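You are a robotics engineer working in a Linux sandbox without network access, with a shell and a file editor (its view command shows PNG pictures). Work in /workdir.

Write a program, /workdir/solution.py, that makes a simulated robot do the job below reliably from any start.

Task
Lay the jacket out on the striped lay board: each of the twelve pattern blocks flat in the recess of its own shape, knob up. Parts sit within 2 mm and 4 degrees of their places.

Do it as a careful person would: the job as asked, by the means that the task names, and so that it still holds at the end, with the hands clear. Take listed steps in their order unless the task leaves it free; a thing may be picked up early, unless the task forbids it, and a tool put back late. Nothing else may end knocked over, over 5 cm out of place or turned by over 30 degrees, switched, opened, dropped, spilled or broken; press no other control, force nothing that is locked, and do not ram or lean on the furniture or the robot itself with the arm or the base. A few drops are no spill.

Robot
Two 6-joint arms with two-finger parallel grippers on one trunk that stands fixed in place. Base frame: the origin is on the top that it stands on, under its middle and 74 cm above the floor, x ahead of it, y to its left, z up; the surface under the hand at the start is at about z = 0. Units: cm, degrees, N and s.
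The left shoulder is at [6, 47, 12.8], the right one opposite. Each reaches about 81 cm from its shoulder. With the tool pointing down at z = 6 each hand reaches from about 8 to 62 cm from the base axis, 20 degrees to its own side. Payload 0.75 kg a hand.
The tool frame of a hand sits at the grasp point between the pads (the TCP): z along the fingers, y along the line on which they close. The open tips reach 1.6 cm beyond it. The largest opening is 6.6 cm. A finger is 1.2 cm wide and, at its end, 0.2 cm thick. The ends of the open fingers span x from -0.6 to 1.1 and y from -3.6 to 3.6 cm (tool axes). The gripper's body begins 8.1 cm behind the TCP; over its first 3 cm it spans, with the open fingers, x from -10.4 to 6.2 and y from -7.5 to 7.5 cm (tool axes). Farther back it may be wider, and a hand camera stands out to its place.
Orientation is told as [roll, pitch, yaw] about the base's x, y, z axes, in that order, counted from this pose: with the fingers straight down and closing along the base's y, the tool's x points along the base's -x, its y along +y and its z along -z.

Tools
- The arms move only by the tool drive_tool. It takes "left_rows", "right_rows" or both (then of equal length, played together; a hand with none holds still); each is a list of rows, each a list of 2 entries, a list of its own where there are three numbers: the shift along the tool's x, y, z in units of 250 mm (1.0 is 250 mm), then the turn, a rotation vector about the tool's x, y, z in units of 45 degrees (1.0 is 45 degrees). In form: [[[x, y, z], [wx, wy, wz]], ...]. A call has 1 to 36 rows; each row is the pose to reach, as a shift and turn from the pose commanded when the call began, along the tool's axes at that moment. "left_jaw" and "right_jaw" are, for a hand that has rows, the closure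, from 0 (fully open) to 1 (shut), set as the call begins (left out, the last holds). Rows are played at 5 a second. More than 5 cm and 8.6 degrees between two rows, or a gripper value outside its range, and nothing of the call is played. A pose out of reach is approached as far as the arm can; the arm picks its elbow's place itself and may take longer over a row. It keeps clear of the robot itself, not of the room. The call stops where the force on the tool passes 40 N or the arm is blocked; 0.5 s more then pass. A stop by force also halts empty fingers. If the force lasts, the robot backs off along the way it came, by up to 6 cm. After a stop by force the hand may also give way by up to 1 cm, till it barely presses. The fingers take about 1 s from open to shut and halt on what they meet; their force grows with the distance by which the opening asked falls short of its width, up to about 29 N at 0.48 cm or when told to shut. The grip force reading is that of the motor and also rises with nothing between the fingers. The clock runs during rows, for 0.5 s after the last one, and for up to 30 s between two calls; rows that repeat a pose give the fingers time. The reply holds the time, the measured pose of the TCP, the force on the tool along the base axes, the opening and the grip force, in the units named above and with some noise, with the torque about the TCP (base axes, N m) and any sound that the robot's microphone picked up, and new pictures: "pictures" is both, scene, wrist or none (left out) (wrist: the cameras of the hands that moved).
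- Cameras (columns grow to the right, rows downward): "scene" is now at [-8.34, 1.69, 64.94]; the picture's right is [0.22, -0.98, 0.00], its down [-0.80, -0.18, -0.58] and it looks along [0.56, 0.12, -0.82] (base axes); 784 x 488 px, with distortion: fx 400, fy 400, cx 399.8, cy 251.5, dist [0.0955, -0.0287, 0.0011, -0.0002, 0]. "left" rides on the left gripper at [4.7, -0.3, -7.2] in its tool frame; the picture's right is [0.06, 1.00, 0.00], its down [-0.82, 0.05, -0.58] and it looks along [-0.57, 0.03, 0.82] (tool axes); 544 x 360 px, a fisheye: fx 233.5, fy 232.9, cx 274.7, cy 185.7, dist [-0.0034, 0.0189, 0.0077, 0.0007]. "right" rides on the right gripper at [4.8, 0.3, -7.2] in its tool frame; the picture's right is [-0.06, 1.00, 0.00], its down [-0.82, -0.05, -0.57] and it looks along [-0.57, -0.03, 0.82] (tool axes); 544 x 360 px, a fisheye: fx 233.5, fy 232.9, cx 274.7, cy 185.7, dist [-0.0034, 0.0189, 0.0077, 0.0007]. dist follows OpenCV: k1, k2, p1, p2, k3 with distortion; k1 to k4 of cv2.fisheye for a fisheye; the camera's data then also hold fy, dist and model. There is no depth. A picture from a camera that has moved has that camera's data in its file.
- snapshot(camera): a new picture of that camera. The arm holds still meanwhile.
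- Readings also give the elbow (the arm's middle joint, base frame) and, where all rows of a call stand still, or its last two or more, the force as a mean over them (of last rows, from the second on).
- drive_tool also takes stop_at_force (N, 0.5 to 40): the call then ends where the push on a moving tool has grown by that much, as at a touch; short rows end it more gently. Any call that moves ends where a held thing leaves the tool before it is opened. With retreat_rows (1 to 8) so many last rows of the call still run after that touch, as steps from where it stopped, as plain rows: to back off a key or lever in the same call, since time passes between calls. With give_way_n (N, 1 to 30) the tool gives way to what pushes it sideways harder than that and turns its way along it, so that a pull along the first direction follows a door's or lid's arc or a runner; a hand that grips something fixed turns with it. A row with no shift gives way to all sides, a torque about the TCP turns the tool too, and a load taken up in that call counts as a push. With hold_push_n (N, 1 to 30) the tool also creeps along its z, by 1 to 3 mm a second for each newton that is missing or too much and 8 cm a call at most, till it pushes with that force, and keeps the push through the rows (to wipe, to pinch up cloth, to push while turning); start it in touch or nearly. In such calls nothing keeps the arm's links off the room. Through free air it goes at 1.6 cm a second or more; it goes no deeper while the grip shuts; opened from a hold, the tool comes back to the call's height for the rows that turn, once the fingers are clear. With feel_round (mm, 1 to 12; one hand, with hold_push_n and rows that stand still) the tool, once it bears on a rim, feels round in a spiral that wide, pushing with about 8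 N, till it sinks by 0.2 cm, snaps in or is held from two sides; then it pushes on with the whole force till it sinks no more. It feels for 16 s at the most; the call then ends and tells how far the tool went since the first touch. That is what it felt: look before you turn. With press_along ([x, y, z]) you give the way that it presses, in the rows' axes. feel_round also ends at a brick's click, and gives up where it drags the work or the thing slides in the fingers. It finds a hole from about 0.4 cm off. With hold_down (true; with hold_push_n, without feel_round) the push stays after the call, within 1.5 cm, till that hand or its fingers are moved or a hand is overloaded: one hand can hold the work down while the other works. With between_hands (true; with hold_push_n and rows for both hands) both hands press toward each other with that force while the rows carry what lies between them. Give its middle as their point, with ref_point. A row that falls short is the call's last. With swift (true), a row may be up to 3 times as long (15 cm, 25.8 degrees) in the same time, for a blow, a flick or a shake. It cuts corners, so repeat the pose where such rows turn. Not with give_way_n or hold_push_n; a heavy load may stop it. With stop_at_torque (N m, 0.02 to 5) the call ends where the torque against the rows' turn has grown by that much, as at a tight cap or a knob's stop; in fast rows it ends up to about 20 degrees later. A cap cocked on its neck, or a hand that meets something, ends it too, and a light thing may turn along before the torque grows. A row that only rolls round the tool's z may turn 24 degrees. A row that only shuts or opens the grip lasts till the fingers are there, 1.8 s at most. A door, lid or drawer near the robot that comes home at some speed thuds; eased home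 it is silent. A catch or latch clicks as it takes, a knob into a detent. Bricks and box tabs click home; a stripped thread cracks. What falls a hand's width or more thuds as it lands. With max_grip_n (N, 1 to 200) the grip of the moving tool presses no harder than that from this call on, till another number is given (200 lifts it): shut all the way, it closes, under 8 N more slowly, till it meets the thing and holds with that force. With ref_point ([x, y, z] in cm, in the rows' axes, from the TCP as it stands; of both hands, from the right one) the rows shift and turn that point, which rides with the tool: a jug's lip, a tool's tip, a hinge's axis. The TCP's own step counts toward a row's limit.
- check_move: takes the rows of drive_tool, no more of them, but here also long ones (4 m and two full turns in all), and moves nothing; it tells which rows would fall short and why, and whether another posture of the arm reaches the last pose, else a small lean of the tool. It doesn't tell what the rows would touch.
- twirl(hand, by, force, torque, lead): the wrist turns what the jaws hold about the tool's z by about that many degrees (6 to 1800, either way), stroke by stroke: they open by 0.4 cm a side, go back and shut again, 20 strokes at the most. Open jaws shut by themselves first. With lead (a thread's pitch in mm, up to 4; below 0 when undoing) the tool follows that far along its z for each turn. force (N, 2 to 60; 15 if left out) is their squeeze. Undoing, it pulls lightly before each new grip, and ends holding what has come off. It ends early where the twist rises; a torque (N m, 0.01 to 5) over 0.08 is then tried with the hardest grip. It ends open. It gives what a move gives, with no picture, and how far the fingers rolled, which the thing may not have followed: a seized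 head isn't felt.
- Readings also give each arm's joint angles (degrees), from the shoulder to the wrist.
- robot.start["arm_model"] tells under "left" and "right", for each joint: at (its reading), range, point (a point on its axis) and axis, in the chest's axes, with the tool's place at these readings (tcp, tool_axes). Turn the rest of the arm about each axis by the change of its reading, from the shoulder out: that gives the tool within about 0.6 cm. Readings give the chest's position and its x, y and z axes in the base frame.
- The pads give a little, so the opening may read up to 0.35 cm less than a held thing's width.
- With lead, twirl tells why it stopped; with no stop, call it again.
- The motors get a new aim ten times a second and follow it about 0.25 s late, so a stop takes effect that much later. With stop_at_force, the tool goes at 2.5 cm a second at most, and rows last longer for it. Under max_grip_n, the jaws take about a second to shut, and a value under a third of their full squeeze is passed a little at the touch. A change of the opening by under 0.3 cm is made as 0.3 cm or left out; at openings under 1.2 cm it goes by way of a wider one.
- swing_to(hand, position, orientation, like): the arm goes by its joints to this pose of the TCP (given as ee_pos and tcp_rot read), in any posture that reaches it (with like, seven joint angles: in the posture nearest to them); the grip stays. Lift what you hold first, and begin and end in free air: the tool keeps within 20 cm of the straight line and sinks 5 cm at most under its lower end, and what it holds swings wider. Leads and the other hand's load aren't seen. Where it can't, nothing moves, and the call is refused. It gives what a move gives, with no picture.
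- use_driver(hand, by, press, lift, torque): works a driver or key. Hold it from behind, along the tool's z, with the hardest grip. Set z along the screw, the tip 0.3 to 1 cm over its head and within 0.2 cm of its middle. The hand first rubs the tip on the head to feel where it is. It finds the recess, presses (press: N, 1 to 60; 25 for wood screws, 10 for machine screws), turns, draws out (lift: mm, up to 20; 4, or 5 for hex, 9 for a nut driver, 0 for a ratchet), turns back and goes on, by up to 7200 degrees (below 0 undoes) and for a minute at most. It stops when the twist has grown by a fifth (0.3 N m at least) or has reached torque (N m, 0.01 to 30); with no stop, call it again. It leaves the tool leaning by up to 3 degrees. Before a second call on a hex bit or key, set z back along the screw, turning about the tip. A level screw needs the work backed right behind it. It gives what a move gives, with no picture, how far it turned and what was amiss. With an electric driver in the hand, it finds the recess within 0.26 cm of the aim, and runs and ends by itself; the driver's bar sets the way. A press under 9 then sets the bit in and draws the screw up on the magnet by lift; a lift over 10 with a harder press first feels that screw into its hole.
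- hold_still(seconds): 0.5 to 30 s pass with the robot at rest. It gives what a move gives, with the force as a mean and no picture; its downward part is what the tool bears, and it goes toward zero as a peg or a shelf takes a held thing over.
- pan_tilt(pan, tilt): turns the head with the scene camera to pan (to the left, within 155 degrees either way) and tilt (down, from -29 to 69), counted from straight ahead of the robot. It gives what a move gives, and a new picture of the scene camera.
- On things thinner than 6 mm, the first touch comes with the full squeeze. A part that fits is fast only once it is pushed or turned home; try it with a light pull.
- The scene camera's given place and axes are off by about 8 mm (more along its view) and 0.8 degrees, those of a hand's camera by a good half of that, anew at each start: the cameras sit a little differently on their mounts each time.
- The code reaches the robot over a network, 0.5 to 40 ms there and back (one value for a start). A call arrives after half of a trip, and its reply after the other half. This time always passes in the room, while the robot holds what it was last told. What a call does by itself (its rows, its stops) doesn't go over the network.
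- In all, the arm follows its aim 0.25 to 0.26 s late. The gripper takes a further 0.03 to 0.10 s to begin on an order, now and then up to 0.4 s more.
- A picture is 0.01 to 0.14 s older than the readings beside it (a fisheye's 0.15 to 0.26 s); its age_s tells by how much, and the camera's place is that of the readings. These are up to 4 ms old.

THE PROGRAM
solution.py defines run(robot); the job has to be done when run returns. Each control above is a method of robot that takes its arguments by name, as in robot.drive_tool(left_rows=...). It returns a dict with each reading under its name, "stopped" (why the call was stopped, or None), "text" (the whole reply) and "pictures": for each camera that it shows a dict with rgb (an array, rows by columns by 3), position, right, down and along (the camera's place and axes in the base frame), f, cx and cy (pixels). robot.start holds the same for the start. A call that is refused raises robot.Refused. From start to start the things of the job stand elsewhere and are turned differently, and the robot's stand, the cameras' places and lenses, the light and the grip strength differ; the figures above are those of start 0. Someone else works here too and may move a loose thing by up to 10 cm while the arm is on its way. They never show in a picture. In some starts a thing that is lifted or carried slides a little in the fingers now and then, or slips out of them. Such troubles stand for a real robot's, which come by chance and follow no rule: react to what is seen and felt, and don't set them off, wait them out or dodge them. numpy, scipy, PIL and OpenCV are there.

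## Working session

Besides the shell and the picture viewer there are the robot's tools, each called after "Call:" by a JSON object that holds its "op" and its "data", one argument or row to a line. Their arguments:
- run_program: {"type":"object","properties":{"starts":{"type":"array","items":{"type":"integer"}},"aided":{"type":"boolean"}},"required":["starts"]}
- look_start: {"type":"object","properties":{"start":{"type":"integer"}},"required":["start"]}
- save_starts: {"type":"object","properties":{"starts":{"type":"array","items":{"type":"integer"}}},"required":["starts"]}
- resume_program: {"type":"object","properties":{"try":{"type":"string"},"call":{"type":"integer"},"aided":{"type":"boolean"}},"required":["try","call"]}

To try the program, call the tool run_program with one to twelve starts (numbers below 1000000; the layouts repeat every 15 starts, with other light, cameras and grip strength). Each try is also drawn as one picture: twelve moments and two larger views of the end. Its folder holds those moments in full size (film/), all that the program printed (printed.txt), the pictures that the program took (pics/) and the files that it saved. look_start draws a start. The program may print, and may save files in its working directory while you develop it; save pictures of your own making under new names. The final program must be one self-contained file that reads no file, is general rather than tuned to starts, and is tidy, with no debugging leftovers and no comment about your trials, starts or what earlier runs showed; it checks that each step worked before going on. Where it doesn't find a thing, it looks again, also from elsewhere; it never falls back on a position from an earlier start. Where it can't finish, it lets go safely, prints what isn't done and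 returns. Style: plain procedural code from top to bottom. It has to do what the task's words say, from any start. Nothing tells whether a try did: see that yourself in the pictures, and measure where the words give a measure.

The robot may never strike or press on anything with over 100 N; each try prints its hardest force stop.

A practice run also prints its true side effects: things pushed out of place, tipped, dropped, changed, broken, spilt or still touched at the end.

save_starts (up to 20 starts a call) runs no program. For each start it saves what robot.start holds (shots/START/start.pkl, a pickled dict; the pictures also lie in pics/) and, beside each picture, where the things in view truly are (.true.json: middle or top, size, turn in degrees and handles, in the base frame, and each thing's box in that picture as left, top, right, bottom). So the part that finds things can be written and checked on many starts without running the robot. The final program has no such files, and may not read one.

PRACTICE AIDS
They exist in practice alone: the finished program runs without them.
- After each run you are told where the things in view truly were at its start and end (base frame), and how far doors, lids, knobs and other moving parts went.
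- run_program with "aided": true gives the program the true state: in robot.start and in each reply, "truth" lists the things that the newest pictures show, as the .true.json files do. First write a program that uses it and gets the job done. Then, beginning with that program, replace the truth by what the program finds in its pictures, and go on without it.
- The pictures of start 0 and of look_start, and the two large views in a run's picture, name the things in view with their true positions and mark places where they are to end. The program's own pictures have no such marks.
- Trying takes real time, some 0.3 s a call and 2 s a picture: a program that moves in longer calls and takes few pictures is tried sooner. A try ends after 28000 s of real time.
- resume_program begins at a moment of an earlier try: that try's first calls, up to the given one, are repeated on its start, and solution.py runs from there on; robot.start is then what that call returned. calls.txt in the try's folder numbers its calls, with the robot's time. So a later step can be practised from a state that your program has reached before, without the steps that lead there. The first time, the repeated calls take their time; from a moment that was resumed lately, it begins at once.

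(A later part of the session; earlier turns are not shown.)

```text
[399 790s]   confirm <0.0 0.1 -0.6 mm -0.66 -0.29 0.16>
[401 793s]    fit tan pocket 85 1.00 <0.7 0.1 -0.1 mm -0.41 -0.17 0.17>
[401 793s]   confirm <0.7 0.1 -0.1 mm -0.41 -0.17 0.17>
[403 797s]    fit green forepart 249 1.00 <-0.3 0.7 0.1 mm -0.32 0.12 0.21>
[403 797s]   confirm <-0.3 0.7 0.1 mm -0.32 0.12 0.21>
[405 800s]    fit green sleeve 192 1.00 <0.4 0.8 -0.1 mm -0.28 0.00 -0.14>
[405 800s]   confirm <0.4 0.8 -0.1 mm -0.28 0.00 -0.14>
[407 808s] check board 1432 0.99 <0.2 -0.0 0.3 mm 0.05 0.10 -0.02>
[407 808s]    head sees tan forepart 1.00
[407 808s]    head sees green forepart 1.00
[407 808s]    head sees green backpart 1.00
[407 808s]    head sees tan backpart 1.00
[407 808s]    head sees tan sleeve 1.00
[407 808s]    head sees green sleeve 1.00
[407 808s]    head sees green undersleeve 1.00
[407 808s]    head sees tan undersleeve 0.94
[407 808s]    head sees tan collar 1.00
[407 808s]    head sees tan belt 1.00
[407 808s]    head sees tan pocket 1.00
[407 808s]    head sees tan pocket 1.00
All twelve blocks lie flat in their recesses.

start 7: the program ran to its end; ended at 841 s after 424 calls; force stops 0; side effects: none; picture: runs/012_start7/film.png
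truly, at the start (base frame, cm): lay board middle [27.0, -5.0, 1.2], turned -90.0 degrees; forepart block middle [12.8, -33.4, 1.4], turned 178.0 degrees; backpart block middle [22.9, 37.0, 1.4], turned -56.0 degrees; backpart block middle [33.6, -35.7, 1.4], turned 91.0 degrees; forepart block middle [6.3, 23.6, 1.4], turned 8.0 degrees; sleeve block middle [39.2, 24.2, 1.4], turned 151.0 degrees; undersleeve block middle [54.3, -38.6, 1.4], turned -111.0 degrees; collar block middle [57.6, -15.4, 1.4], turned -32.0 degrees; belt block middle [46.5, -9.6, 1.4], turned 120.0 degrees; undersleeve block middle [61.8, 10.4, 1.4], turned -93.0 degrees; sleeve block middle [24.9, -34.4, 1.4], turned -94.0 degrees; pocket block middle [49.5, -27.0, 1.4], turned -78.0 degrees; pocket block middle [46.5, 8.5, 1.4], turned 88.0 degrees
truly, at the end (base frame, cm): lay board middle [27.0, -5.0, 1.2], turned -90.0 degrees; forepart block middle [17.6, 5.0, 3.0], turned -90.0 degrees; backpart block middle [23.9, 4.9, 3.0], turned 90.0 degrees; backpart block middle [30.1, 5.1, 3.0], turned -90.0 degrees; forepart block middle [36.4, 5.0, 3.0], turned 90.0 degrees; sleeve block middle [16.8, -9.9, 3.0], turned 90.0 degrees; undersleeve block middle [21.6, -9.3, 3.0], turned -89.0 degrees; collar block middle [25.4, -8.5, 3.0], turned -90.0 degrees; belt block middle [28.7, -8.2, 3.0], turned 90.0 degrees; undersleeve block middle [32.5, -9.2, 3.0], turned 90.0 degrees; sleeve block middle [37.2, -10.0, 3.0], turned -90.0 degrees; pocket block middle [23.4, -19.9, 3.0], turned -90.0 degrees; pocket block middle [30.6, -19.8, 3.0], turned 91.0 degrees
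0.6, 0.6, 2.6])
[389 768s]   stirred <0.9 -0.5 2.0 mm 0.10 -0.17 0.11> ('F', [-1.1, 0.1, -0.8])
[390 770s]   pressed <-0.1 0.5 -0.2 mm 0.30 0.07 0.10> ('F', [-1.6, 0.4, 10.0])
[395 777s]    fit tan pocket 93 1.00 <-0.2 0.2 -0.3 mm 0.15 -0.03 0.54>
[395 777s]   confirm <-0.2 0.2 -0.3 mm 0.15 -0.03 0.54>
[398 787s]    fit tan pocket 93 1.00 <-0.6 0.4 -0.0 mm -0.06 0.45 -0.09>
[398 787s]   confirm <-0.6 0.4 -0.0 mm -0.06 0.45 -0.09>
[401 797s]    fit tan pocket 93 1.00 <-0.2 0.2 -0.2 mm 0.42 0.13 0.57>
[401 797s]   confirm <-0.2 0.2 -0.2 mm 0.42 0.13 0.57>
[403 800s]    fit green sleeve 197 1.00 <-0.1 0.0 0.2 mm -0.37 -0.02 0.30>
[403 800s]   confirm <-0.1 0.0 0.2 mm -0.37 -0.02 0.30>
[405 804s]    fit tan sleeve 197 1.00 <-0.8 0.1 -0.0 mm -0.76 -0.14 0.05>
[405 804s]   confirm <-0.8 0.1 -0.0 mm -0.76 -0.14 0.05>
[407 807s]    fit tan undersleeve 160 0.99 <-0.7 0.5 -0.0 mm -0.17 -0.09 0.12>
[407 807s]   confirm <-0.7 0.5 -0.0 mm -0.17 -0.09 0.12>
[409 810s]    fit green undersleeve 162 1.00 <0.3 -0.2 0.2 mm -0.31 -0.39 0.48>
[409 810s]   confirm <0.3 -0.2 0.2 mm -0.31 -0.39 0.48>
[411 812s]    fit tan collar 126 0.99 <-0.9 -0.2 -0.2 mm -0.58 0.17 0.25>
[411 812s]   confirm <-0.9 -0.2 -0.2 mm -0.58 0.17 0.25>
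[413 814s]    fit tan belt 103 1.00 <-0.5 0.1 0.2 mm 0.66 -0.06 0.43>
[413 814s]   confirm <-0.5 0.1 0.2 mm 0.66 -0.06 0.43>
[416 826s]    fit green forepart 251 1.00 <-0.2 0.4 0.1 mm -0.38 0.07 -0.19>
[416 826s]   confirm <-0.2 0.4 0.1 mm -0.38 0.07 -0.19>
[418 829s]    fit green backpart 253 1.00 <0.6 -0.2 -0.0 mm -0.99 -0.14 0.02>
[418 829s]   confirm <0.6 -0.2 -0.0 mm -0.99 -0.14 0.02>
[420 831s]    fit tan backpart 253 1.00 <-0.6 0.5 -0.2 mm -0.94 0.31 -0.13>
[420 831s]   confirm <-0.6 0.5 -0.2 mm -0.94 0.31 -0.13>
[422 834s]    fit tan forepart 252 1.00 <-0.4 0.1 0.2 mm -0.49 0.46 0.02>
[422 834s]   confirm <-0.4 0.1 0.2 mm -0.49 0.46 0.02>
[424 841s] check board 1387 0.98 <-0.0 0.6 -0.2 mm -0.13 -0.04 -0.04>
[424 841s]    head sees tan forepart 1.00
[424 841s]    head sees green forepart 1.00
[424 841s]    head sees green backpart 1.00
[424 841s]    head sees tan backpart 0.99
[424 841s]    head sees tan sleeve 1.00
[424 841s]    head sees green sleeve 1.00
[424 841s]    head sees green undersleeve 0.99
[424 841s]    head sees tan undersleeve 0.97
[424 841s]    head sees tan collar 1.00
[424 841s]    head sees tan belt 1.00
[424 841s]    head sees tan pocket 1.00
[424 841s]    head sees tan pocket 1.00
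All twelve blocks lie flat in their recesses.

start 8: the program ran to its end; ended at 786 s after 410 calls; force stops 0; side effects: none; picture: runs/012_start8/film.png
truly, at the start (base frame, cm): lay board middle [27.8, -3.7, 1.2], turned 0.0 degrees; forepart block middle [17.4, -26.9, 1.4], turned -39.0 degrees; backpart block middle [59.4, 26.0, 1.4], turned 42.0 degrees; backpart block middle [40.7, -23.1, 1.4], turned -180.0 degrees; forepart block middle [12.7, 23.4, 1.4], turned -156.0 degrees; sleeve block middle [28.8, 21.2, 1.4], turned -93.0 degrees; undersleeve block middle [55.6, -30.0, 1.4], turned -58.0 degrees; collar block middle [41.2, 24.4, 1.4], turned 34.0 degrees; belt block middle [56.8, -3.7, 1.4], turned 0.0 degrees; undersleeve block middle [27.1, 43.1, 1.4], turned 3.0 degrees; sleeve block middle [37.4, -35.5, 1.4], turned -147.0 degrees; pocket block middle [63.4, -26.7, 1.4], turned -94.0 degrees; pocket block middle [57.1, 5.5, 1.4], turned 26.0 degrees
truly, at the end (base frame, cm): lay board middle [27.8, -3.7, 1.2], turned 0.0 degrees; forepart block middle [17.9, -13.0, 3.0], turned 0.0 degrees; backpart block middle [17.9, -6.8, 3.0], turned 180.0 degrees; backpart block middle [17.8, -0.6, 3.0], turned 0.0 degrees; forepart block middle [17.8, 5.8, 3.0], turned 180.0 degrees; sleeve block middle [32.9, -13.9, 3.0], turned 180.0 degrees; undersleeve block middle [32.1, -9.1, 3.0], turned 0.0 degrees; collar block middle [31.5, -5.3, 3.0], turned 0.0 degrees; belt block middle [31.1, -1.9, 3.0], turned 0.0 degrees; undersleeve block middle [32.1, 1.7, 3.0], turned 180.0 degrees; sleeve block middle [32.8, 6.6, 3.0], turned 0.0 degrees; pocket block middle [42.7, -7.2, 3.0], turned 0.0 degrees; pocket block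 middle [42.6, 0.0, 3.0], turned -180.0 degrees
 -0.37 -0.30 -0.28>
[375 702s]   bearing <-0.3 0.7 1.9 mm 0.29 -0.01 -0.00> ('F', [2.3, -3.1, 2.5])
[376 703s]   pressed <0.3 0.6 -0.4 mm 0.17 -0.15 0.15> ('F', [1.3, -2.5, 7.6])
[381 710s]    fit tan pocket 72 0.86 <0.5 0.5 -0.6 mm -0.02 0.05 0.09>
[381 710s]   confirm <0.5 0.5 -0.6 mm -0.02 0.05 0.09>
[384 722s]    fit tan sleeve 197 1.00 <0.6 -0.5 -0.3 mm -1.03 -0.08 -0.06>
[384 722s]   confirm <0.6 -0.5 -0.3 mm -1.03 -0.08 -0.06>
[386 726s]    fit tan forepart 253 1.00 <0.7 0.3 -0.2 mm -0.80 0.21 0.11>
[386 726s]   confirm <0.7 0.3 -0.2 mm -0.80 0.21 0.11>
[388 729s]    fit green undersleeve 159 1.00 <0.4 -0.0 -0.2 mm -0.88 -0.08 -0.13>
[388 729s]   confirm <0.4 -0.0 -0.2 mm -0.88 -0.08 -0.13>
[390 732s]    fit tan pocket 93 1.00 <-0.5 -0.7 0.5 mm 1.11 0.37 0.10>
[390 732s]   confirm <-0.5 -0.7 0.5 mm 1.11 0.37 0.10>
[392 735s]    fit green backpart 253 1.00 <0.4 -0.6 -0.2 mm -0.96 0.04 0.02>
[392 735s]   confirm <0.4 -0.6 -0.2 mm -0.96 0.04 0.02>
[394 738s]    fit tan collar 122 0.97 <0.4 -0.3 -0.8 mm -1.01 -0.10 0.02>
[394 738s]   confirm <0.4 -0.3 -0.8 mm -1.01 -0.10 0.02>
[396 740s]    fit tan belt 101 0.98 <-0.5 -0.7 -0.4 mm -0.46 0.13 0.04>
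[396 740s]   confirm <-0.5 -0.7 -0.4 mm -0.46 0.13 0.04>
[398 743s]    fit tan backpart 253 1.00 <0.1 0.1 -0.6 mm -1.34 0.22 0.03>
[398 743s]   confirm <0.1 0.1 -0.6 mm -1.34 0.22 0.03>
[400 747s]    fit tan pocket 86 1.00 <-0.0 0.8 -0.3 mm -0.23 0.00 0.06>
[400 747s]   confirm <-0.0 0.8 -0.3 mm -0.23 0.00 0.06>
[402 755s]    fit tan undersleeve 161 0.99 <0.5 -0.5 -0.3 mm 0.17 0.01 -0.13>
[402 755s]   confirm <0.5 -0.5 -0.3 mm 0.17 0.01 -0.13>
[405 765s]    fit green forepart 253 1.00 <-0.4 0.7 -0.0 mm -0.54 0.23 -0.08>
[405 765s]   confirm <-0.4 0.7 -0.0 mm -0.54 0.23 -0.08>
[408 779s]    fit green sleeve 197 1.00 <-0.1 0.3 -0.4 mm 1.22 -0.18 -0.20>
[408 779s]   confirm <-0.1 0.3 -0.4 mm 1.22 -0.18 -0.20>
[410 786s] check board 1433 0.99 <0.3 0.0 0.1 mm 0.02 0.08 0.02>
[410 786s]    head sees tan forepart 1.00
[410 786s]    head sees green forepart 1.00
[410 786s]    head sees green backpart 1.00
[410 786s]    head sees tan backpart 1.00
[410 786s]    head sees tan sleeve 0.99
[410 786s]    head sees green sleeve 1.00
[410 786s]    head sees green undersleeve 1.00
[410 786s]    head sees tan undersleeve 0.96
[410 786s]    head sees tan collar 1.00
[410 786s]    head sees tan belt 0.93
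[410 786s]    head sees tan pocket 1.00
[410 786s]    head sees tan pocket 1.00
All twelve blocks lie flat in their recesses.

start 9: the program ran to its end; ended at 847 s after 412 calls; force stops 0; side effects: none; picture: runs/012_start9/film.png
truly, at the start (base frame, cm): lay board middle [28.5, 7.6, 1.2], turned -168.0 degrees; forepart block middle [13.2, -19.5, 1.4], turned -45.0 degrees; backpart block middle [45.8, 45.6, 1.4], turned -90.0 degrees; backpart block middle [43.9, -21.5, 1.4], turned 88.0 degrees; forepart block middle [32.8, 55.0, 1.4], turned 76.0 degrees; sleeve block middle [30.0, 35.4, 1.4], turned 163.0 degrees; undersleeve block middle [55.8, -23.3, 1.4], turned 36.0 degrees; collar block middle [58.4, 39.4, 1.4], turned -170.0 degrees; belt block middle [64.1, -2.8, 1.4], turned -91.0 degrees; undersleeve block middle [60.7, 26.9, 1.4], turned -27.0 degrees; sleeve block middle [33.3, -19.6, 1.4], turned -112.0 degrees; pocket block middle [58.8, -10.2, 1.4], turned -167.0 degrees; pocket block middle [55.6, 16.4, 1.4], turned 134.0 degrees
truly, at the end (base frame, cm): lay board middle [28.5, 7.6, 1.2], turned -168.0 degrees; forepart block middle [36.2, 19.0, 3.0], turned -168.0 degrees; backpart block middle [37.5, 12.7, 3.0], turned 12.0 degrees; backpart block middle [39.0, 6.7, 3.0], turned -168.0 degrees; forepart block middle [40.3, 0.5, 3.0], turned 12.0 degrees; sleeve block middle [21.4, 16.5, 3.0], turned 13.0 degrees; undersleeve block middle [23.2, 11.9, 3.0], turned -168.0 degrees; collar block middle [24.6, 8.4, 3.0], turned -167.0 degrees; belt block middle [25.7, 5.2, 3.0], turned 12.0 degrees; undersleeve block middle [25.5, 1.4, 3.0], turned 13.0 degrees; sleeve block middle [25.8, -3.4, 3.0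], turned -167.0 degrees; pocket block middle [13.3, 8.0, 3.0], turned -168.0 degrees; pocket block middle [14.9, 0.8, 3.0], turned 12.0 degrees
0.1 -0.4 mm -0.21 0.13 -0.03> ('F', [2.5, 4.1, 10.3])
[385 788s]    fit tan belt 102 1.00 <-0.2 -0.3 -0.6 mm 0.23 -0.06 -0.07>
[385 788s]   confirm <-0.2 -0.3 -0.6 mm 0.23 -0.06 -0.07>
[387 790s]    fit green sleeve 197 1.00 <0.2 -0.6 -0.1 mm 0.99 -0.40 0.12>
[387 790s]   confirm <0.2 -0.6 -0.1 mm 0.99 -0.40 0.12>
[389 794s]    fit green forepart 260 1.00 <-0.5 0.0 0.0 mm 0.24 -0.13 0.05>
[389 794s]   confirm <-0.5 0.0 0.0 mm 0.24 -0.13 0.05>
[391 798s]    fit tan pocket 93 1.00 <0.0 0.4 -0.8 mm -0.02 0.22 0.01>
[391 798s]   confirm <0.0 0.4 -0.8 mm -0.02 0.22 0.01>
[393 800s]    fit tan undersleeve 163 1.00 <0.2 -0.0 -0.7 mm 0.86 -0.33 0.25>
[393 800s]   confirm <0.2 -0.0 -0.7 mm 0.86 -0.33 0.25>
[395 809s]    fit tan belt 103 1.00 <-0.2 -0.4 0.0 mm -0.67 0.32 -0.09>
[395 809s]   confirm <-0.2 -0.4 0.0 mm -0.67 0.32 -0.09>
[398 823s]    fit tan backpart 248 0.98 <-0.3 -0.2 -0.3 mm -0.10 0.21 0.11>
[398 823s]   confirm <-0.3 -0.2 -0.3 mm -0.10 0.21 0.11>
[400 827s]    fit tan pocket 93 1.00 <-0.1 0.9 -0.1 mm -0.65 0.10 0.06>
[400 827s]   confirm <-0.1 0.9 -0.1 mm -0.65 0.10 0.06>
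[402 830s]    fit tan collar 124 1.00 <0.2 0.0 -0.2 mm -0.35 -0.49 0.23>
[402 830s]   confirm <0.2 0.0 -0.2 mm -0.35 -0.49 0.23>
[404 832s]    fit green undersleeve 161 1.00 <0.4 0.0 0.8 mm -0.29 -0.31 -0.67>
[404 832s]   confirm <0.4 0.0 0.8 mm -0.29 -0.31 -0.67>
[406 835s]    fit green backpart 246 1.00 <0.1 -0.1 0.4 mm -0.22 -0.61 -0.47>
[406 835s]   confirm <0.1 -0.1 0.4 mm -0.22 -0.61 -0.47>
[408 838s]    fit tan sleeve 155 0.79 <0.1 -0.7 -0.1 mm 0.48 0.24 0.58>
[408 838s]       free 158 0.80 <0.5 -0.7 -0.5 mm 1.49 1.42 1.00>
[408 838s]   confirm <0.1 -0.7 -0.1 mm 0.48 0.24 0.58>
[410 841s]    fit tan forepart 182 0.72 <0.5 -1.2 -0.1 mm 0.91 0.26 0.28>
[410 841s]       free 180 0.71 <0.6 -1.2 -0.3 mm 1.23 0.72 0.43>
[410 841s]   confirm <0.5 -1.2 -0.1 mm 0.91 0.26 0.28>
[412 847s] check board 1428 0.98 <-0.0 0.0 0.4 mm 0.05 -0.06 0.01>
[412 847s]    head sees tan forepart 0.97
[412 847s]    head sees green forepart 1.00
[412 847s]    head sees green backpart 1.00
[412 847s]    head sees tan backpart 0.97
[412 847s]    head sees tan sleeve 0.98
[412 847s]    head sees green sleeve 1.00
[412 847s]    head sees green undersleeve 0.98
[412 847s]    head sees tan undersleeve 0.90
[412 847s]    head sees tan collar 1.00
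[412 847s]    head sees tan belt 0.99
[412 847s]    head sees tan pocket 0.99
[412 847s]    head sees tan pocket 0.98
All twelve blocks lie flat in their recesses.

start 10: the program ran to its end; ended at 1081 s after 557 calls; force stops 0; side effects: none; picture: runs/012_start10/film.png
truly, at the start (base frame, cm): lay board middle [26.7, -6.8, 1.2], turned 173.0 degrees; forepart block middle [23.5, -32.5, 1.4], turned 138.0 degrees; backpart block middle [60.4, 14.6, 1.4], turned -176.0 degrees; backpart block middle [44.4, -38.0, 1.4], turned 93.0 degrees; forepart block middle [8.2, 21.4, 1.4], turned 131.0 degrees; sleeve block middle [34.7, 21.4, 1.4], turned -103.0 degrees; undersleeve block middle [62.7, -33.6, 1.4], turned 92.0 degrees; collar block middle [54.3, -9.5, 1.4], turned -132.0 degrees; belt block middle [52.9, -21.8, 1.4], turned -27.0 degrees; undersleeve block middle [52.7, 28.2, 1.4], turned 128.0 degrees; sleeve block middle [37.5, -45.8, 1.4], turned -93.0 degrees; pocket block middle [52.2, -33.0, 1.4], turned -89.0 degrees; pocket block middle [61.9, 6.5, 1.4], turned 155.0 degrees
truly, at the end (base frame, cm): lay board middle [26.7, -6.8, 1.2], turned 173.0 degrees; forepart block middle [37.8, 1.3, 3.0], turned 173.0 degrees; backpart block middle [37.0, -5.0, 3.0], turned -7.0 degrees; backpart block middle [36.2, -11.2, 3.0], turned 173.0 degrees; forepart block middle [35.3, -17.4, 3.0], turned -8.0 degrees; sleeve block middle [23.0, 4.0, 3.0], turned -7.0 degrees; undersleeve block middle [23.1, -0.9, 3.0], turned 173.0 degrees; collar block middle [23.3, -4.7, 3.0], turned 172.0 degrees; belt block middle [23.3, -8.1, 3.0], turned -7.0 degrees; undersleeve block middle [21.8, -11.5, 3.0], turned -7.0 degrees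; sleeve block middle [20.4, -16.2, 3.0], turned 173.0 degrees; pocket block middle [11.5, -8.5, 3.0], turned -7.0 degrees; pocket block middle [12.5, -1.4, 3.0], turned 173.0 degrees
[530 1028s]    fit tan forepart 253 1.00 <-0.2 -1.6 -0.4 mm -0.03 0.06 0.14>
[530 1028s]   confirm <-0.2 -1.6 -0.4 mm -0.03 0.06 0.14>
[533 1039s]    fit green forepart 243 1.00 <0.5 -0.8 -0.0 mm 0.69 -0.27 -0.06>
[533 1039s]   confirm <0.5 -0.8 -0.0 mm 0.69 -0.27 -0.06>
[535 1042s]    fit green sleeve 197 1.00 <0.5 -0.9 -0.3 mm 1.32 -0.52 0.12>
[535 1042s]   confirm <0.5 -0.9 -0.3 mm 1.32 -0.52 0.12>
[537 1044s]    fit tan undersleeve 151 0.90 <0.2 -1.3 -0.9 mm 0.88 -0.18 0.17>
[537 1044s]   confirm <0.2 -1.3 -0.9 mm 0.88 -0.18 0.17>
[539 1048s]    fit tan backpart 218 0.96 <-0.3 -0.1 -0.6 mm 1.26 0.09 -0.01>
[539 1048s]   confirm <-0.3 -0.1 -0.6 mm 1.26 0.09 -0.01>
[541 1051s]    fit tan pocket 93 1.00 <0.4 -0.2 -1.3 mm 0.14 0.04 0.19>
[541 1051s]   confirm <0.4 -0.2 -1.3 mm 0.14 0.04 0.19>
[543 1054s]    fit tan belt 104 1.00 <0.4 0.3 -0.9 mm -0.17 -0.26 0.49>
[543 1054s]   confirm <0.4 0.3 -0.9 mm -0.17 -0.26 0.49>
[545 1056s]    fit tan collar 121 0.96 <0.1 -0.7 -1.1 mm 1.42 0.01 -0.13>
[545 1056s]   confirm <0.1 -0.7 -1.1 mm 1.42 0.01 -0.13>
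[547 1059s]    fit green backpart 235 1.00 <-0.2 -1.0 -0.5 mm 1.92 0.13 0.27>
[547 1059s]   confirm <-0.2 -1.0 -0.5 mm 1.92 0.13 0.27>
[549 1063s]    fit tan pocket 93 1.00 <0.0 -0.1 -1.2 mm -0.13 0.02 -0.07>
[549 1063s]   confirm <0.0 -0.1 -1.2 mm -0.13 0.02 -0.07>
[551 1067s]    fit green undersleeve 162 0.99 <0.6 -0.8 -0.7 mm 1.33 -0.78 0.23>
[551 1067s]   confirm <0.6 -0.8 -0.7 mm 1.33 -0.78 0.23>
[553 1070s]    fit tan forepart 228 0.86 <-0.8 -2.1 -1.4 mm 0.13 0.37 -0.23>
[553 1070s]   confirm <-0.8 -2.1 -1.4 mm 0.13 0.37 -0.23>
The tan forepart is out of its recess.
[555 1073s]    fit tan sleeve 163 0.83 <-0.8 -0.6 -2.0 mm 1.27 -0.23 -0.52>
[555 1073s]       free 164 0.83 <-1.2 -0.8 -2.6 mm 0.69 -0.70 -0.47>
[555 1073s]   confirm <-0.8 -0.6 -2.0 mm 1.27 -0.23 -0.52>
[557 1081s] check board 1375 0.93 <-0.1 0.3 0.5 mm -0.26 -0.05 -0.02>
[557 1081s] found tan forepart 0.91 (38.37 1.32 3.04 yaw 173.3 tilt 0.0)
[557 1081s]    head sees green forepart 1.00
[557 1081s]    head sees green backpart 1.00
[557 1081s]    head sees tan backpart 1.00
[557 1081s]    head sees tan sleeve 1.00
[557 1081s]    head sees green sleeve 1.00
[557 1081s]    head sees green undersleeve 0.99
[557 1081s]    head sees tan undersleeve 0.94
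[557 1081s]    head sees tan collar 1.00
[557 1081s]    head sees tan belt 1.00
[557 1081s]    head sees tan pocket 0.98
[557 1081s]    head sees tan pocket 1.00
Not in their recesses: tan forepart.

start 11: the program ran to its end; ended at 854 s after 440 calls; force stops 0; side effects: none; picture: runs/012_start11/film.png
truly, at the start (base frame, cm): lay board middle [29.8, -12.2, 1.2], turned -93.0 degrees; forepart block middle [24.5, -43.9, 1.4], turned 66.0 degrees; backpart block middle [57.4, 9.4, 1.4], turned -10.0 degrees; backpart block middle [38.4, -43.1, 1.4], turned 90.0 degrees; forepart block middle [23.0, 31.4, 1.4], turned 164.0 degrees; sleeve block middle [37.8, 26.2, 1.4], turned 111.0 degrees; undersleeve block middle [54.8, -43.4, 1.4], turned 75.0 degrees; collar block middle [63.7, 23.6, 1.4], turned 61.0 degrees; belt block middle [49.7, -19.5, 1.4], turned 54.0 degrees; undersleeve block middle [63.2, -5.4, 1.4], turned 118.0 degrees; sleeve block middle [64.1, -19.0, 1.4], turned -160.0 degrees; pocket block middle [51.6, -3.1, 1.4], turned 129.0 degrees; pocket block middle [21.6, 14.8, 1.4], turned -77.0 degrees
truly, at the end (base frame, cm): lay board middle [29.8, -12.2, 1.2], turned -93.0 degrees; forepart block middle [21.0, -1.7, 3.0], turned -93.0 degrees; backpart block middle [27.3, -2.0, 3.0], turned 87.0 degrees; backpart block middle [33.4, -2.3, 3.0], turned -93.0 degrees; forepart block middle [39.7, -2.7, 3.0], turned 87.0 degrees; sleeve block middle [19.4, -16.7, 3.0], turned 87.0 degrees; undersleeve block middle [24.2, -16.2, 3.0], turned -93.0 degrees; collar block middle [28.1, -15.6, 3.0], turned -93.0 degrees; belt block middle [31.4, -15.5, 3.0], turned 87.0 degrees; undersleeve block middle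 [35.1, -16.6, 3.0], turned 87.0 degrees; sleeve block middle [39.7, -17.7, 3.0], turned -93.0 degrees; pocket block middle [32.7, -27.1, 3.0], turned 87.0 degrees; pocket block middle [25.5, -26.7, 3.0], turned -93.0 degrees
0.03>
[404 778s]   bearing <-0.4 0.2 3.7 mm 0.16 0.09 -0.09> ('F', [-0.4, 0.7, 1.8])
[405 779s]   pressed <-0.7 0.7 0.9 mm 0.04 0.25 -0.34> ('F', [-1.2, -1.4, 8.8])
[410 786s]    fit tan undersleeve 153 0.99 <-0.5 0.4 -0.1 mm 0.06 0.50 0.46>
[410 786s]   confirm <-0.5 0.4 -0.1 mm 0.06 0.50 0.46>
[412 789s]    fit tan pocket 92 0.99 <-0.4 -0.1 0.1 mm -0.25 -0.02 -0.17>
[412 789s]   confirm <-0.4 -0.1 0.1 mm -0.25 -0.02 -0.17>
[415 799s]    fit tan pocket 88 0.95 <0.6 0.0 -0.2 mm -0.71 0.14 -0.12>
[415 799s]   confirm <0.6 0.0 -0.2 mm -0.71 0.14 -0.12>
[418 809s]    fit green sleeve 197 1.00 <0.5 -0.5 0.2 mm -0.65 -0.22 0.12>
[418 809s]   confirm <0.5 -0.5 0.2 mm -0.65 -0.22 0.12>
[420 811s]    fit tan undersleeve 160 0.99 <-0.6 0.4 -0.1 mm -0.14 0.15 0.33>
[420 811s]   confirm <-0.6 0.4 -0.1 mm -0.14 0.15 0.33>
[422 814s]    fit tan sleeve 196 0.99 <-0.1 -0.6 -0.2 mm -0.75 -0.23 0.25>
[422 814s]   confirm <-0.1 -0.6 -0.2 mm -0.75 -0.23 0.25>
[424 816s]    fit green undersleeve 160 1.00 <0.6 -0.4 0.2 mm -0.47 0.25 -0.45>
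[424 816s]   confirm <0.6 -0.4 0.2 mm -0.47 0.25 -0.45>
[426 819s]    fit tan collar 124 1.00 <-0.6 0.6 -0.1 mm -0.24 0.26 -0.06>
[426 819s]   confirm <-0.6 0.6 -0.1 mm -0.24 0.26 -0.06>
[428 821s]    fit tan belt 102 1.00 <0.5 -0.3 -0.2 mm 0.56 -0.14 -0.00>
[428 821s]   confirm <0.5 -0.3 -0.2 mm 0.56 -0.14 -0.00>
[431 831s]    fit green forepart 265 1.00 <0.3 -0.1 -0.0 mm 0.09 0.11 -0.14>
[431 831s]   confirm <0.3 -0.1 -0.0 mm 0.09 0.11 -0.14>
[434 841s]    fit green backpart 253 1.00 <-0.1 0.0 0.3 mm -0.97 0.14 0.42>
[434 841s]   confirm <-0.1 0.0 0.3 mm -0.97 0.14 0.42>
[436 843s]    fit tan backpart 244 0.96 <-0.9 -0.3 -0.3 mm -0.56 0.34 0.07>
[436 843s]   confirm <-0.9 -0.3 -0.3 mm -0.56 0.34 0.07>
[438 846s]    fit tan forepart 251 1.00 <-0.2 -0.0 -0.2 mm -0.54 0.42 0.15>
[438 846s]   confirm <-0.2 -0.0 -0.2 mm -0.54 0.42 0.15>
[440 854s] check board 1373 0.97 <0.2 0.9 -0.1 mm -0.21 -0.01 -0.07>
[440 854s]    head sees tan forepart 0.98
[440 854s]    head sees green forepart 1.00
[440 854s]    head sees green backpart 1.00
[440 854s]    head sees tan backpart 0.99
[440 854s]    head sees tan sleeve 0.98
[440 854s]    head sees green sleeve 1.00
[440 854s]    head sees green undersleeve 0.97
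[440 854s]    head sees tan undersleeve 0.90
[440 854s]    head sees tan collar 1.00
[440 854s]    head sees tan belt 1.00
[440 854s]    head sees tan pocket 1.00
[440 854s]    head sees tan pocket 0.98
All twelve blocks lie flat in their recesses.

start 12: the program ran to its end; ended at 777 s after 393 calls; force stops 0; side effects: none; picture: runs/012_start12/film.png
truly, at the start (base frame, cm): lay board middle [34.0, 1.4, 1.2], turned -79.0 degrees; forepart block middle [19.7, -32.0, 1.4], turned -45.0 degrees; backpart block middle [45.7, 38.1, 1.4], turned -103.0 degrees; backpart block middle [47.8, -30.5, 1.4], turned 99.0 degrees; forepart block middle [21.7, 35.8, 1.4], turned 61.0 degrees; sleeve block middle [35.1, 31.8, 1.4], turned -70.0 degrees; undersleeve block middle [64.7, -37.9, 1.4], turned -10.0 degrees; collar block middle [62.2, 3.5, 1.4], turned 74.0 degrees; belt block middle [64.4, -23.9, 1.4], turned 28.0 degrees; undersleeve block middle [57.7, 32.2, 1.4], turned 33.0 degrees; sleeve block middle [36.6, -40.4, 1.4], turned -86.0 degrees; pocket block middle [56.6, -16.4, 1.4], turned -91.0 degrees; pocket block middle [55.8, 20.4, 1.4], turned 176.0 degrees
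truly, at the end (base frame, cm): lay board middle [34.0, 1.4, 1.2], turned -79.0 degrees; forepart block middle [22.9, 9.4, 3.0], turned -79.0 degrees; backpart block middle [29.2, 10.6, 3.0], turned 101.0 degrees; backpart block middle [35.1, 11.9, 3.0], turned -79.0 degrees; forepart block middle [41.4, 12.9, 3.0], turned 101.0 degrees; sleeve block middle [25.0, -5.5, 3.0], turned 101.0 degrees; undersleeve block middle [29.5, -3.8, 3.0], turned -79.0 degrees; collar block middle [33.2, -2.5, 3.0], turned -79.0 degrees; belt block middle [36.3, -1.5, 3.0], turned 101.0 degrees; undersleeve block middle [40.2, -1.8, 3.0], turned 101.0 degrees; sleeve block middle [45.0, -1.6, 3.0], turned -80.0 degrees; pocket block middle [33.3, -13.8, 3.0], turned -79.0 degrees; pocket block middle [40.4, -12.5, 3.0], turned 100.0 degrees
8, 7.6])
[357 702s]   stirred <-1.7 -1.0 -1.8 mm 0.15 0.40 0.03> ('F', [0.9, -3.2, 4.2])
[358 703s]   pressed <0.0 -0.3 -1.4 mm 0.05 0.01 -0.07> ('F', [-2.9, 4.3, 2.5])
[363 710s]    fit tan collar 123 0.98 <0.4 0.2 -0.4 mm 1.12 -0.16 -0.09>
[363 710s]   confirm <0.4 0.2 -0.4 mm 1.12 -0.16 -0.09>
[367 725s]    fit tan pocket 90 0.97 <0.3 -0.5 -0.9 mm 0.43 0.07 0.09>
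[367 725s]   confirm <0.3 -0.5 -0.9 mm 0.43 0.07 0.09>
[369 727s]    fit tan pocket 92 0.99 <0.6 0.4 -0.5 mm -0.26 0.23 -0.81>
[369 727s]   confirm <0.6 0.4 -0.5 mm -0.26 0.23 -0.81>
[371 731s]    fit tan sleeve 197 1.00 <0.3 0.4 -0.2 mm -1.10 -0.18 -0.15>
[371 731s]   confirm <0.3 0.4 -0.2 mm -1.10 -0.18 -0.15>
[373 733s]    fit green undersleeve 160 1.00 <0.3 -0.6 -0.3 mm -1.20 -0.21 -0.06>
[373 733s]   confirm <0.3 -0.6 -0.3 mm -1.20 -0.21 -0.06>
[375 735s]    fit tan collar 122 0.98 <0.4 0.5 -0.7 mm -1.06 -0.00 -0.12>
[375 735s]   confirm <0.4 0.5 -0.7 mm -1.06 -0.00 -0.12>
[377 738s]    fit tan undersleeve 154 0.96 <0.7 0.7 -0.5 mm -0.47 -0.31 0.16>
[377 738s]   confirm <0.7 0.7 -0.5 mm -0.47 -0.31 0.16>
[379 741s]    fit green sleeve 197 1.00 <0.2 0.2 -0.4 mm -0.66 -0.20 -0.39>
[379 741s]   confirm <0.2 0.2 -0.4 mm -0.66 -0.20 -0.39>
[381 748s]    fit tan belt 99 0.96 <0.2 -0.5 -0.7 mm -0.13 -0.01 0.18>
[381 748s]   confirm <0.2 -0.5 -0.7 mm -0.13 -0.01 0.18>
[385 764s]    fit tan forepart 251 1.00 <-0.1 -0.6 -0.3 mm -0.59 0.34 0.12>
[385 764s]   confirm <-0.1 -0.6 -0.3 mm -0.59 0.34 0.12>
[387 766s]    fit green backpart 237 1.00 <0.2 0.6 -0.1 mm -1.06 -0.11 0.16>
[387 766s]   confirm <0.2 0.6 -0.1 mm -1.06 -0.11 0.16>
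[389 768s]    fit tan backpart 230 1.00 <-0.9 -0.6 -0.3 mm -0.29 0.20 0.03>
[389 768s]   confirm <-0.9 -0.6 -0.3 mm -0.29 0.20 0.03>
[391 771s]    fit green forepart 247 1.00 <0.4 0.6 -0.0 mm -0.20 -0.06 -0.15>
[391 771s]   confirm <0.4 0.6 -0.0 mm -0.20 -0.06 -0.15>
[393 777s] check board 1378 0.97 <-0.4 0.2 0.1 mm -0.07 0.05 0.00>
[393 777s]    head sees tan forepart 1.00
[393 777s]    head sees green forepart 1.00
[393 777s]    head sees green backpart 1.00
[393 777s]    head sees tan backpart 1.00
[393 777s]    head sees tan sleeve 1.00
[393 777s]    head sees green sleeve 1.00
[393 777s]    head sees green undersleeve 0.97
[393 777s]    head sees tan undersleeve 0.97
[393 777s]    head sees tan collar 1.00
[393 777s]    head sees tan belt 1.00
[393 777s]    head sees tan pocket 1.00
[393 777s]    head sees tan pocket 1.00
All twelve blocks lie flat in their recesses.

start 13: the program ran to its end; ended at 862 s after 415 calls; force stops 0; side effects: none; picture: runs/012_start13/film.png
truly, at the start (base frame, cm): lay board middle [39.4, 1.4, 1.2], turned -157.0 degrees; forepart block middle [40.9, 36.8, 1.4], turned 108.0 degrees; backpart block middle [10.7, -28.9, 1.4], turned 83.0 degrees; backpart block middle [15.8, 32.3, 1.4], turned -90.0 degrees; forepart block middle [39.0, -30.8, 1.4], turned -155.0 degrees; sleeve block middle [25.7, -37.5, 1.4], turned 92.0 degrees; undersleeve block middle [3.3, 26.4, 1.4], turned 155.0 degrees; collar block middle [6.4, -9.6, 1.4], turned -101.0 degrees; belt block middle [-2.2, -15.4, 1.4], turned 59.0 degrees; undersleeve block middle [0.2, -31.6, 1.4], turned -18.0 degrees; sleeve block middle [28.3, 31.1, 1.4], turned 78.0 degrees; pocket block middle [-1.3, 10.8, 1.4], turned -130.0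 degrees; pocket block middle [0.2, -23.5, 1.4], turned -83.0 degrees
truly, at the end (base frame, cm): lay board middle [39.4, 1.4, 1.2], turned -157.0 degrees; forepart block middle [45.0, 13.9, 3.0], turned -157.0 degrees; backpart block middle [47.4, 8.1, 3.0], turned 23.0 degrees; backpart block middle [49.8, 2.5, 3.0], turned -157.0 degrees; forepart block middle [52.4, -3.4, 3.0], turned 23.0 degrees; sleeve block middle [30.8, 8.9, 3.0], turned 23.0 degrees; undersleeve block middle [33.4, 4.8, 3.0], turned -157.0 degrees; collar block middle [35.5, 1.5, 3.0], turned -157.0 degrees; belt block middle [37.2, -1.5, 3.0], turned -157.0 degrees; undersleeve block middle [37.6, -5.3, 3.0], turned 23.0 degrees; sleeve block middle [38.9, -10.0, 3.0], turned -157.0 degrees; pocket block middle [24.4, -1.0, 3.0], turned -157.0 degrees; pocket block middle [27.3, -7.7, 3.0], turned 23.0 degrees
8s]   stirred <-0.4 -0.4 1.4 mm -0.12 -0.13 -0.13> ('F', [-7.5, 6.8, -1.9])
[380 769s]   pressed <-0.8 0.5 -0.3 mm 0.11 0.27 -0.04> ('F', [9.3, -7.5, 3.7])
[385 776s]    fit green backpart 214 1.00 <0.3 0.2 -0.3 mm -1.23 -0.17 0.08>
[385 776s]   confirm <0.3 0.2 -0.3 mm -1.23 -0.17 0.08>
[388 788s]    fit green sleeve 196 0.99 <-0.3 0.9 -0.2 mm -1.15 0.15 0.15>
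[388 788s]   confirm <-0.3 0.9 -0.2 mm -1.15 0.15 0.15>
[390 791s]    fit tan pocket 93 1.00 <-0.3 1.0 -1.0 mm -0.30 0.11 0.23>
[390 791s]   confirm <-0.3 1.0 -1.0 mm -0.30 0.11 0.23>
[392 794s]    fit tan undersleeve 162 1.00 <0.8 0.7 -0.6 mm -0.64 -0.26 -0.02>
[392 794s]   confirm <0.8 0.7 -0.6 mm -0.64 -0.26 -0.02>
[394 802s]    fit green forepart 226 1.00 <-0.6 0.1 -0.4 mm 0.59 0.32 -0.38>
[394 802s]   confirm <-0.6 0.1 -0.4 mm 0.59 0.32 -0.38>
[396 810s]    fit tan belt 104 1.00 <-0.1 -0.7 -0.5 mm -0.22 -0.15 -0.05>
[396 810s]   confirm <-0.1 -0.7 -0.5 mm -0.22 -0.15 -0.05>
[399 820s]    fit tan pocket 93 1.00 <-0.3 0.8 -0.7 mm -0.19 -0.22 -0.08>
[399 820s]   confirm <-0.3 0.8 -0.7 mm -0.19 -0.22 -0.08>
[402 830s]    fit tan collar 123 0.98 <-0.6 -0.1 -0.8 mm -1.23 -0.16 -0.19>
[402 830s]   confirm <-0.6 -0.1 -0.8 mm -1.23 -0.16 -0.19>
[405 844s]    fit tan backpart 242 1.00 <-0.0 0.2 -0.4 mm -0.72 -0.00 0.04>
[405 844s]   confirm <-0.0 0.2 -0.4 mm -0.72 -0.00 0.04>
[407 847s]    fit green undersleeve 160 1.00 <0.0 -0.2 -0.3 mm -1.15 0.04 0.06>
[407 847s]   confirm <0.0 -0.2 -0.3 mm -1.15 0.04 0.06>
[409 850s]    fit green backpart 251 1.00 <0.2 0.3 -0.1 mm -0.88 -0.21 0.01>
[409 850s]   confirm <0.2 0.3 -0.1 mm -0.88 -0.21 0.01>
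[411 853s]    fit tan sleeve 197 1.00 <-0.3 -0.9 -0.1 mm -0.91 0.40 0.12>
[411 853s]   confirm <-0.3 -0.9 -0.1 mm -0.91 0.40 0.12>
[413 856s]    fit tan forepart 249 1.00 <0.0 0.1 -0.2 mm -0.87 0.20 -0.07>
[413 856s]   confirm <0.0 0.1 -0.2 mm -0.87 0.20 -0.07>
[415 862s] check board 1305 0.99 <-0.7 0.5 -0.7 mm 0.13 -0.05 -0.04>
[415 862s]    head sees tan forepart 1.00
[415 862s]    head sees green forepart 1.00
[415 862s]    head sees green backpart 0.99
[415 862s]    head sees tan backpart 0.99
[415 862s]    head sees tan sleeve 1.00
[415 862s]    head sees green sleeve 0.99
[415 862s]    head sees green undersleeve 0.99
[415 862s]    head sees tan undersleeve 0.96
[415 862s]    head sees tan collar 0.99
[415 862s]    head sees tan belt 1.00
[415 862s]    head sees tan pocket 1.00
[415 862s]    head sees tan pocket 0.99
All twelve blocks lie flat in their recesses.

start 14: the program ran to its end; ended at 891 s after 473 calls; force stops 0; side effects: none; picture: runs/012_start14/film.png
truly, at the start (base frame, cm): lay board middle [27.2, 16.2, 1.2], turned -87.0 degrees; forepart block middle [14.4, -14.3, 1.4], turned -32.0 degrees; backpart block middle [38.9, 49.8, 1.4], turned -80.0 degrees; backpart block middle [40.4, -29.4, 1.4], turned -72.0 degrees; forepart block middle [49.4, 59.8, 1.4], turned 97.0 degrees; sleeve block middle [24.0, 51.9, 1.4], turned -74.0 degrees; undersleeve block middle [48.0, -13.5, 1.4], turned -80.0 degrees; collar block middle [49.7, 20.4, 1.4], turned -149.0 degrees; belt block middle [47.0, 8.0, 1.4], turned -116.0 degrees; undersleeve block middle [45.6, 31.4, 1.4], turned -85.0 degrees; sleeve block middle [29.8, -12.5, 1.4], turned -64.0 degrees; pocket block middle [53.0, -2.9, 1.4], turned 111.0 degrees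; pocket block middle [53.2, 33.6, 1.4], turned 115.0 degrees
truly, at the end (base frame, cm): lay board middle [27.2, 16.2, 1.2], turned -87.0 degrees; forepart block middle [17.4, 25.7, 3.0], turned -88.0 degrees; backpart block middle [23.7, 26.0, 3.0], turned 92.0 degrees; backpart block middle [29.9, 26.4, 3.0], turned -87.0 degrees; forepart block middle [36.2, 26.7, 3.0], turned 92.0 degrees; sleeve block middle [17.2, 10.7, 3.0], turned 93.0 degrees; undersleeve block middle [22.0, 11.8, 3.0], turned -88.0 degrees; collar block middle [25.8, 12.5, 3.0], turned -88.0 degrees; belt block middle [29.2, 13.1, 3.0], turned -87.0 degrees; undersleeve block middle [32.8, 12.2, 3.0], turned 93.0 degrees; sleeve block middle [37.7, 11.7, 3.0], turned -87.0 degrees; pocket block middle [24.4, 1.3, 3.0], turned -87.0 degrees; pocket block middle [31.5, 1.5, 3.0], turned 93.0 degrees
s]   bearing <-0.4 -0.7 2.2 mm -0.10 0.09 0.07> ('F', [-1.6, 0.4, 2.1])
[440 830s]   pressed <0.0 -0.2 -0.3 mm -0.08 0.08 0.07> ('F', [-1.0, 0.9, 11.8])
[445 837s]    fit tan backpart 211 1.00 <-0.5 -0.3 -0.2 mm -0.79 0.17 0.07>
[445 837s]   confirm <-0.5 -0.3 -0.2 mm -0.79 0.17 0.07>
[448 847s]    fit tan pocket 93 1.00 <0.3 -0.3 -0.4 mm -0.40 -0.10 0.03>
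[448 847s]   confirm <0.3 -0.3 -0.4 mm -0.40 -0.10 0.03>
[451 858s]    fit tan pocket 93 1.00 <0.8 0.7 -0.7 mm -0.19 -0.25 0.04>
[451 858s]   confirm <0.8 0.7 -0.7 mm -0.19 -0.25 0.04>
[453 861s]    fit tan sleeve 197 1.00 <0.8 -0.5 -0.3 mm -0.70 0.00 0.25>
[453 861s]   confirm <0.8 -0.5 -0.3 mm -0.70 0.00 0.25>
[455 864s]    fit green sleeve 197 1.00 <-0.6 0.6 -0.2 mm -0.95 0.18 0.17>
[455 864s]   confirm <-0.6 0.6 -0.2 mm -0.95 0.18 0.17>
[457 868s]    fit green undersleeve 160 1.00 <-0.3 -0.4 -0.3 mm -0.82 0.08 -0.25>
[457 868s]   confirm <-0.3 -0.4 -0.3 mm -0.82 0.08 -0.25>
[459 870s]    fit tan undersleeve 160 1.00 <-0.0 -0.1 -0.5 mm -0.41 -0.18 -0.01>
[459 870s]   confirm <-0.0 -0.1 -0.5 mm -0.41 -0.18 -0.01>
[461 873s]    fit tan collar 123 0.98 <-0.1 -0.6 -0.5 mm -0.71 -0.24 -0.21>
[461 873s]   confirm <-0.1 -0.6 -0.5 mm -0.71 -0.24 -0.21>
[463 875s]    fit tan belt 103 1.00 <0.3 0.7 -0.1 mm 0.31 -0.19 0.05>
[463 875s]   confirm <0.3 0.7 -0.1 mm 0.31 -0.19 0.05>
[465 878s]    fit green forepart 249 1.00 <-0.5 -0.2 -0.1 mm -0.31 0.04 -0.24>
[465 878s]   confirm <-0.5 -0.2 -0.1 mm -0.31 0.04 -0.24>
[467 881s]    fit green backpart 252 1.00 <0.5 -0.4 0.1 mm -0.92 -0.18 -0.12>
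[467 881s]   confirm <0.5 -0.4 0.1 mm -0.92 -0.18 -0.12>
[469 883s]    fit tan backpart 248 1.00 <-0.4 -0.3 -0.2 mm -0.67 0.42 0.14>
[469 883s]   confirm <-0.4 -0.3 -0.2 mm -0.67 0.42 0.14>
[471 886s]    fit tan forepart 252 0.99 <0.4 -0.9 0.0 mm -0.50 0.15 -0.04>
[471 886s]   confirm <0.4 -0.9 0.0 mm -0.50 0.15 -0.04>
[473 891s] check board 1383 0.98 <-0.2 0.4 -0.0 mm -0.09 -0.01 -0.05>
[473 891s]    head sees tan forepart 0.98
[473 891s]    head sees green forepart 1.00
[473 891s]    head sees green backpart 1.00
[473 891s]    head sees tan backpart 1.00
[473 891s]    head sees tan sleeve 1.00
[473 891s]    head sees green sleeve 1.00
[473 891s]    head sees green undersleeve 0.99
[473 891s]    head sees tan undersleeve 0.95
[473 891s]    head sees tan collar 0.99
[473 891s]    head sees tan belt 1.00
[473 891s]    head sees tan pocket 1.00
[473 891s]    head sees tan pocket 1.00
All twelve blocks lie flat in their recesses.

start 15: the program ran to its end; ended at 787 s after 395 calls; force stops 0; side effects: none; picture: runs/012_start15/film.png
truly, at the start (base frame, cm): lay board middle [27.0, 2.1, 1.2], turned -93.0 degrees; forepart block middle [29.1, -28.5, 1.4], turned 146.0 degrees; backpart block middle [52.4, 21.1, 1.4], turned -90.0 degrees; backpart block middle [43.5, -31.5, 1.4], turned 90.0 degrees; forepart block middle [17.3, 33.5, 1.4], turned 91.0 degrees; sleeve block middle [37.5, 32.2, 1.4], turned 14.0 degrees; undersleeve block middle [62.5, -36.5, 1.4], turned -154.0 degrees; collar block middle [58.7, 37.5, 1.4], turned 27.0 degrees; belt block middle [54.5, 7.6, 1.4], turned 174.0 degrees; undersleeve block middle [65.1, 23.7, 1.4], turned 166.0 degrees; sleeve block middle [65.0, -18.0, 1.4], turned 1.0 degrees;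 pocket block middle [53.1, -13.8, 1.4], turned 100.0 degrees; pocket block middle [69.7, 16.0, 1.4], turned 176.0 degrees
truly, at the end (base frame, cm): lay board middle [27.0, 2.1, 1.2], turned -93.0 degrees; forepart block middle [18.2, 12.6, 3.0], turned -93.0 degrees; backpart block middle [24.4, 12.2, 3.0], turned 87.0 degrees; backpart block middle [30.6, 11.9, 3.0], turned -94.0 degrees; forepart block middle [37.0, 11.5, 3.0], turned 87.0 degrees; sleeve block middle [16.5, -2.3, 3.0], turned 87.0 degrees; undersleeve block middle [21.4, -1.8, 3.0], turned -93.0 degrees; collar block middle [25.2, -1.5, 3.0], turned -93.0 degrees; belt block middle [28.6, -1.2, 3.0], turned 87.0 degrees; undersleeve block middle [32.2, -2.5, 3.0], turned 87.0 degrees; sleeve block middle [36.9, -3.4, 3.0], turned -93.0 degrees; pocket block middle [29.8, -12.9, 3.0], turned 87.0 degrees; pocket block middle [22.6, -12.4, 3.0], turned -93.0 degrees
03 0.17>
[359 711s]   bearing <-0.1 0.2 3.0 mm 0.03 -0.04 0.14> ('F', [-0.7, -0.2, 2.2])
[360 713s]   pressed <0.4 -0.1 -0.4 mm 0.02 -0.06 0.12> ('F', [-0.1, -3.3, 11.7])
[365 720s]    fit tan pocket 88 0.98 <0.5 0.2 -0.6 mm -0.42 -0.07 0.23>
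[365 720s]   confirm <0.5 0.2 -0.6 mm -0.42 -0.07 0.23>
[368 730s]    fit tan pocket 93 1.00 <0.3 0.4 -0.5 mm -0.35 -0.11 0.37>
[368 730s]   confirm <0.3 0.4 -0.5 mm -0.35 -0.11 0.37>
[371 740s]    fit tan pocket 92 0.99 <0.6 0.2 -0.5 mm -0.46 -0.04 0.20>
[371 740s]   confirm <0.6 0.2 -0.5 mm -0.46 -0.04 0.20>
[374 750s]    fit green sleeve 197 1.00 <-0.7 0.2 -0.2 mm -0.73 0.09 0.11>
[374 750s]   confirm <-0.7 0.2 -0.2 mm -0.73 0.09 0.11>
[376 752s]    fit tan undersleeve 159 1.00 <0.7 0.5 -0.5 mm -0.44 -0.24 0.04>
[376 752s]   confirm <0.7 0.5 -0.5 mm -0.44 -0.24 0.04>
[378 756s]    fit tan sleeve 197 1.00 <-0.7 -0.4 -0.2 mm -0.97 -0.23 0.56>
[378 756s]   confirm <-0.7 -0.4 -0.2 mm -0.97 -0.23 0.56>
[380 758s]    fit green undersleeve 159 1.00 <0.2 0.2 -0.2 mm -0.98 0.08 0.06>
[380 758s]   confirm <0.2 0.2 -0.2 mm -0.98 0.08 0.06>
[382 760s]    fit tan collar 123 1.00 <0.6 0.3 -0.3 mm -0.46 -0.46 -0.00>
[382 760s]   confirm <0.6 0.3 -0.3 mm -0.46 -0.46 -0.00>
[384 762s]    fit tan belt 101 1.00 <-0.0 0.5 -0.1 mm 0.10 -0.02 0.12>
[384 762s]   confirm <-0.0 0.5 -0.1 mm 0.10 -0.02 0.12>
[387 774s]    fit green forepart 245 1.00 <0.2 0.7 -0.2 mm -0.53 -0.14 0.03>
[387 774s]   confirm <0.2 0.7 -0.2 mm -0.53 -0.14 0.03>
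[389 777s]    fit tan backpart 243 1.00 <-0.4 -0.0 -0.4 mm -1.06 -0.00 -0.62>
[389 777s]   confirm <-0.4 -0.0 -0.4 mm -1.06 -0.00 -0.62>
[391 779s]    fit green backpart 236 1.00 <0.0 -0.3 -0.2 mm -1.31 -0.07 0.32>
[391 779s]   confirm <0.0 -0.3 -0.2 mm -1.31 -0.07 0.32>
[393 781s]    fit tan forepart 252 1.00 <0.2 -0.4 -0.1 mm -0.57 0.29 0.08>
[393 781s]   confirm <0.2 -0.4 -0.1 mm -0.57 0.29 0.08>
[395 787s] check board 1374 0.97 <-0.1 0.5 -0.2 mm -0.19 0.02 -0.01>
[395 787s]    head sees tan forepart 0.95
[395 787s]    head sees green forepart 1.00
[395 787s]    head sees green backpart 1.00
[395 787s]    head sees tan backpart 1.00
[395 787s]    head sees tan sleeve 0.93
[395 787s]    head sees green sleeve 1.00
[395 787s]    head sees green undersleeve 0.99
[395 787s]    head sees tan undersleeve 0.95
[395 787s]    head sees tan collar 1.00
[395 787s]    head sees tan belt 1.00
[395 787s]    head sees tan pocket 1.00
[395 787s]    head sees tan pocket 1.00
All twelve blocks lie flat in their recesses.
```

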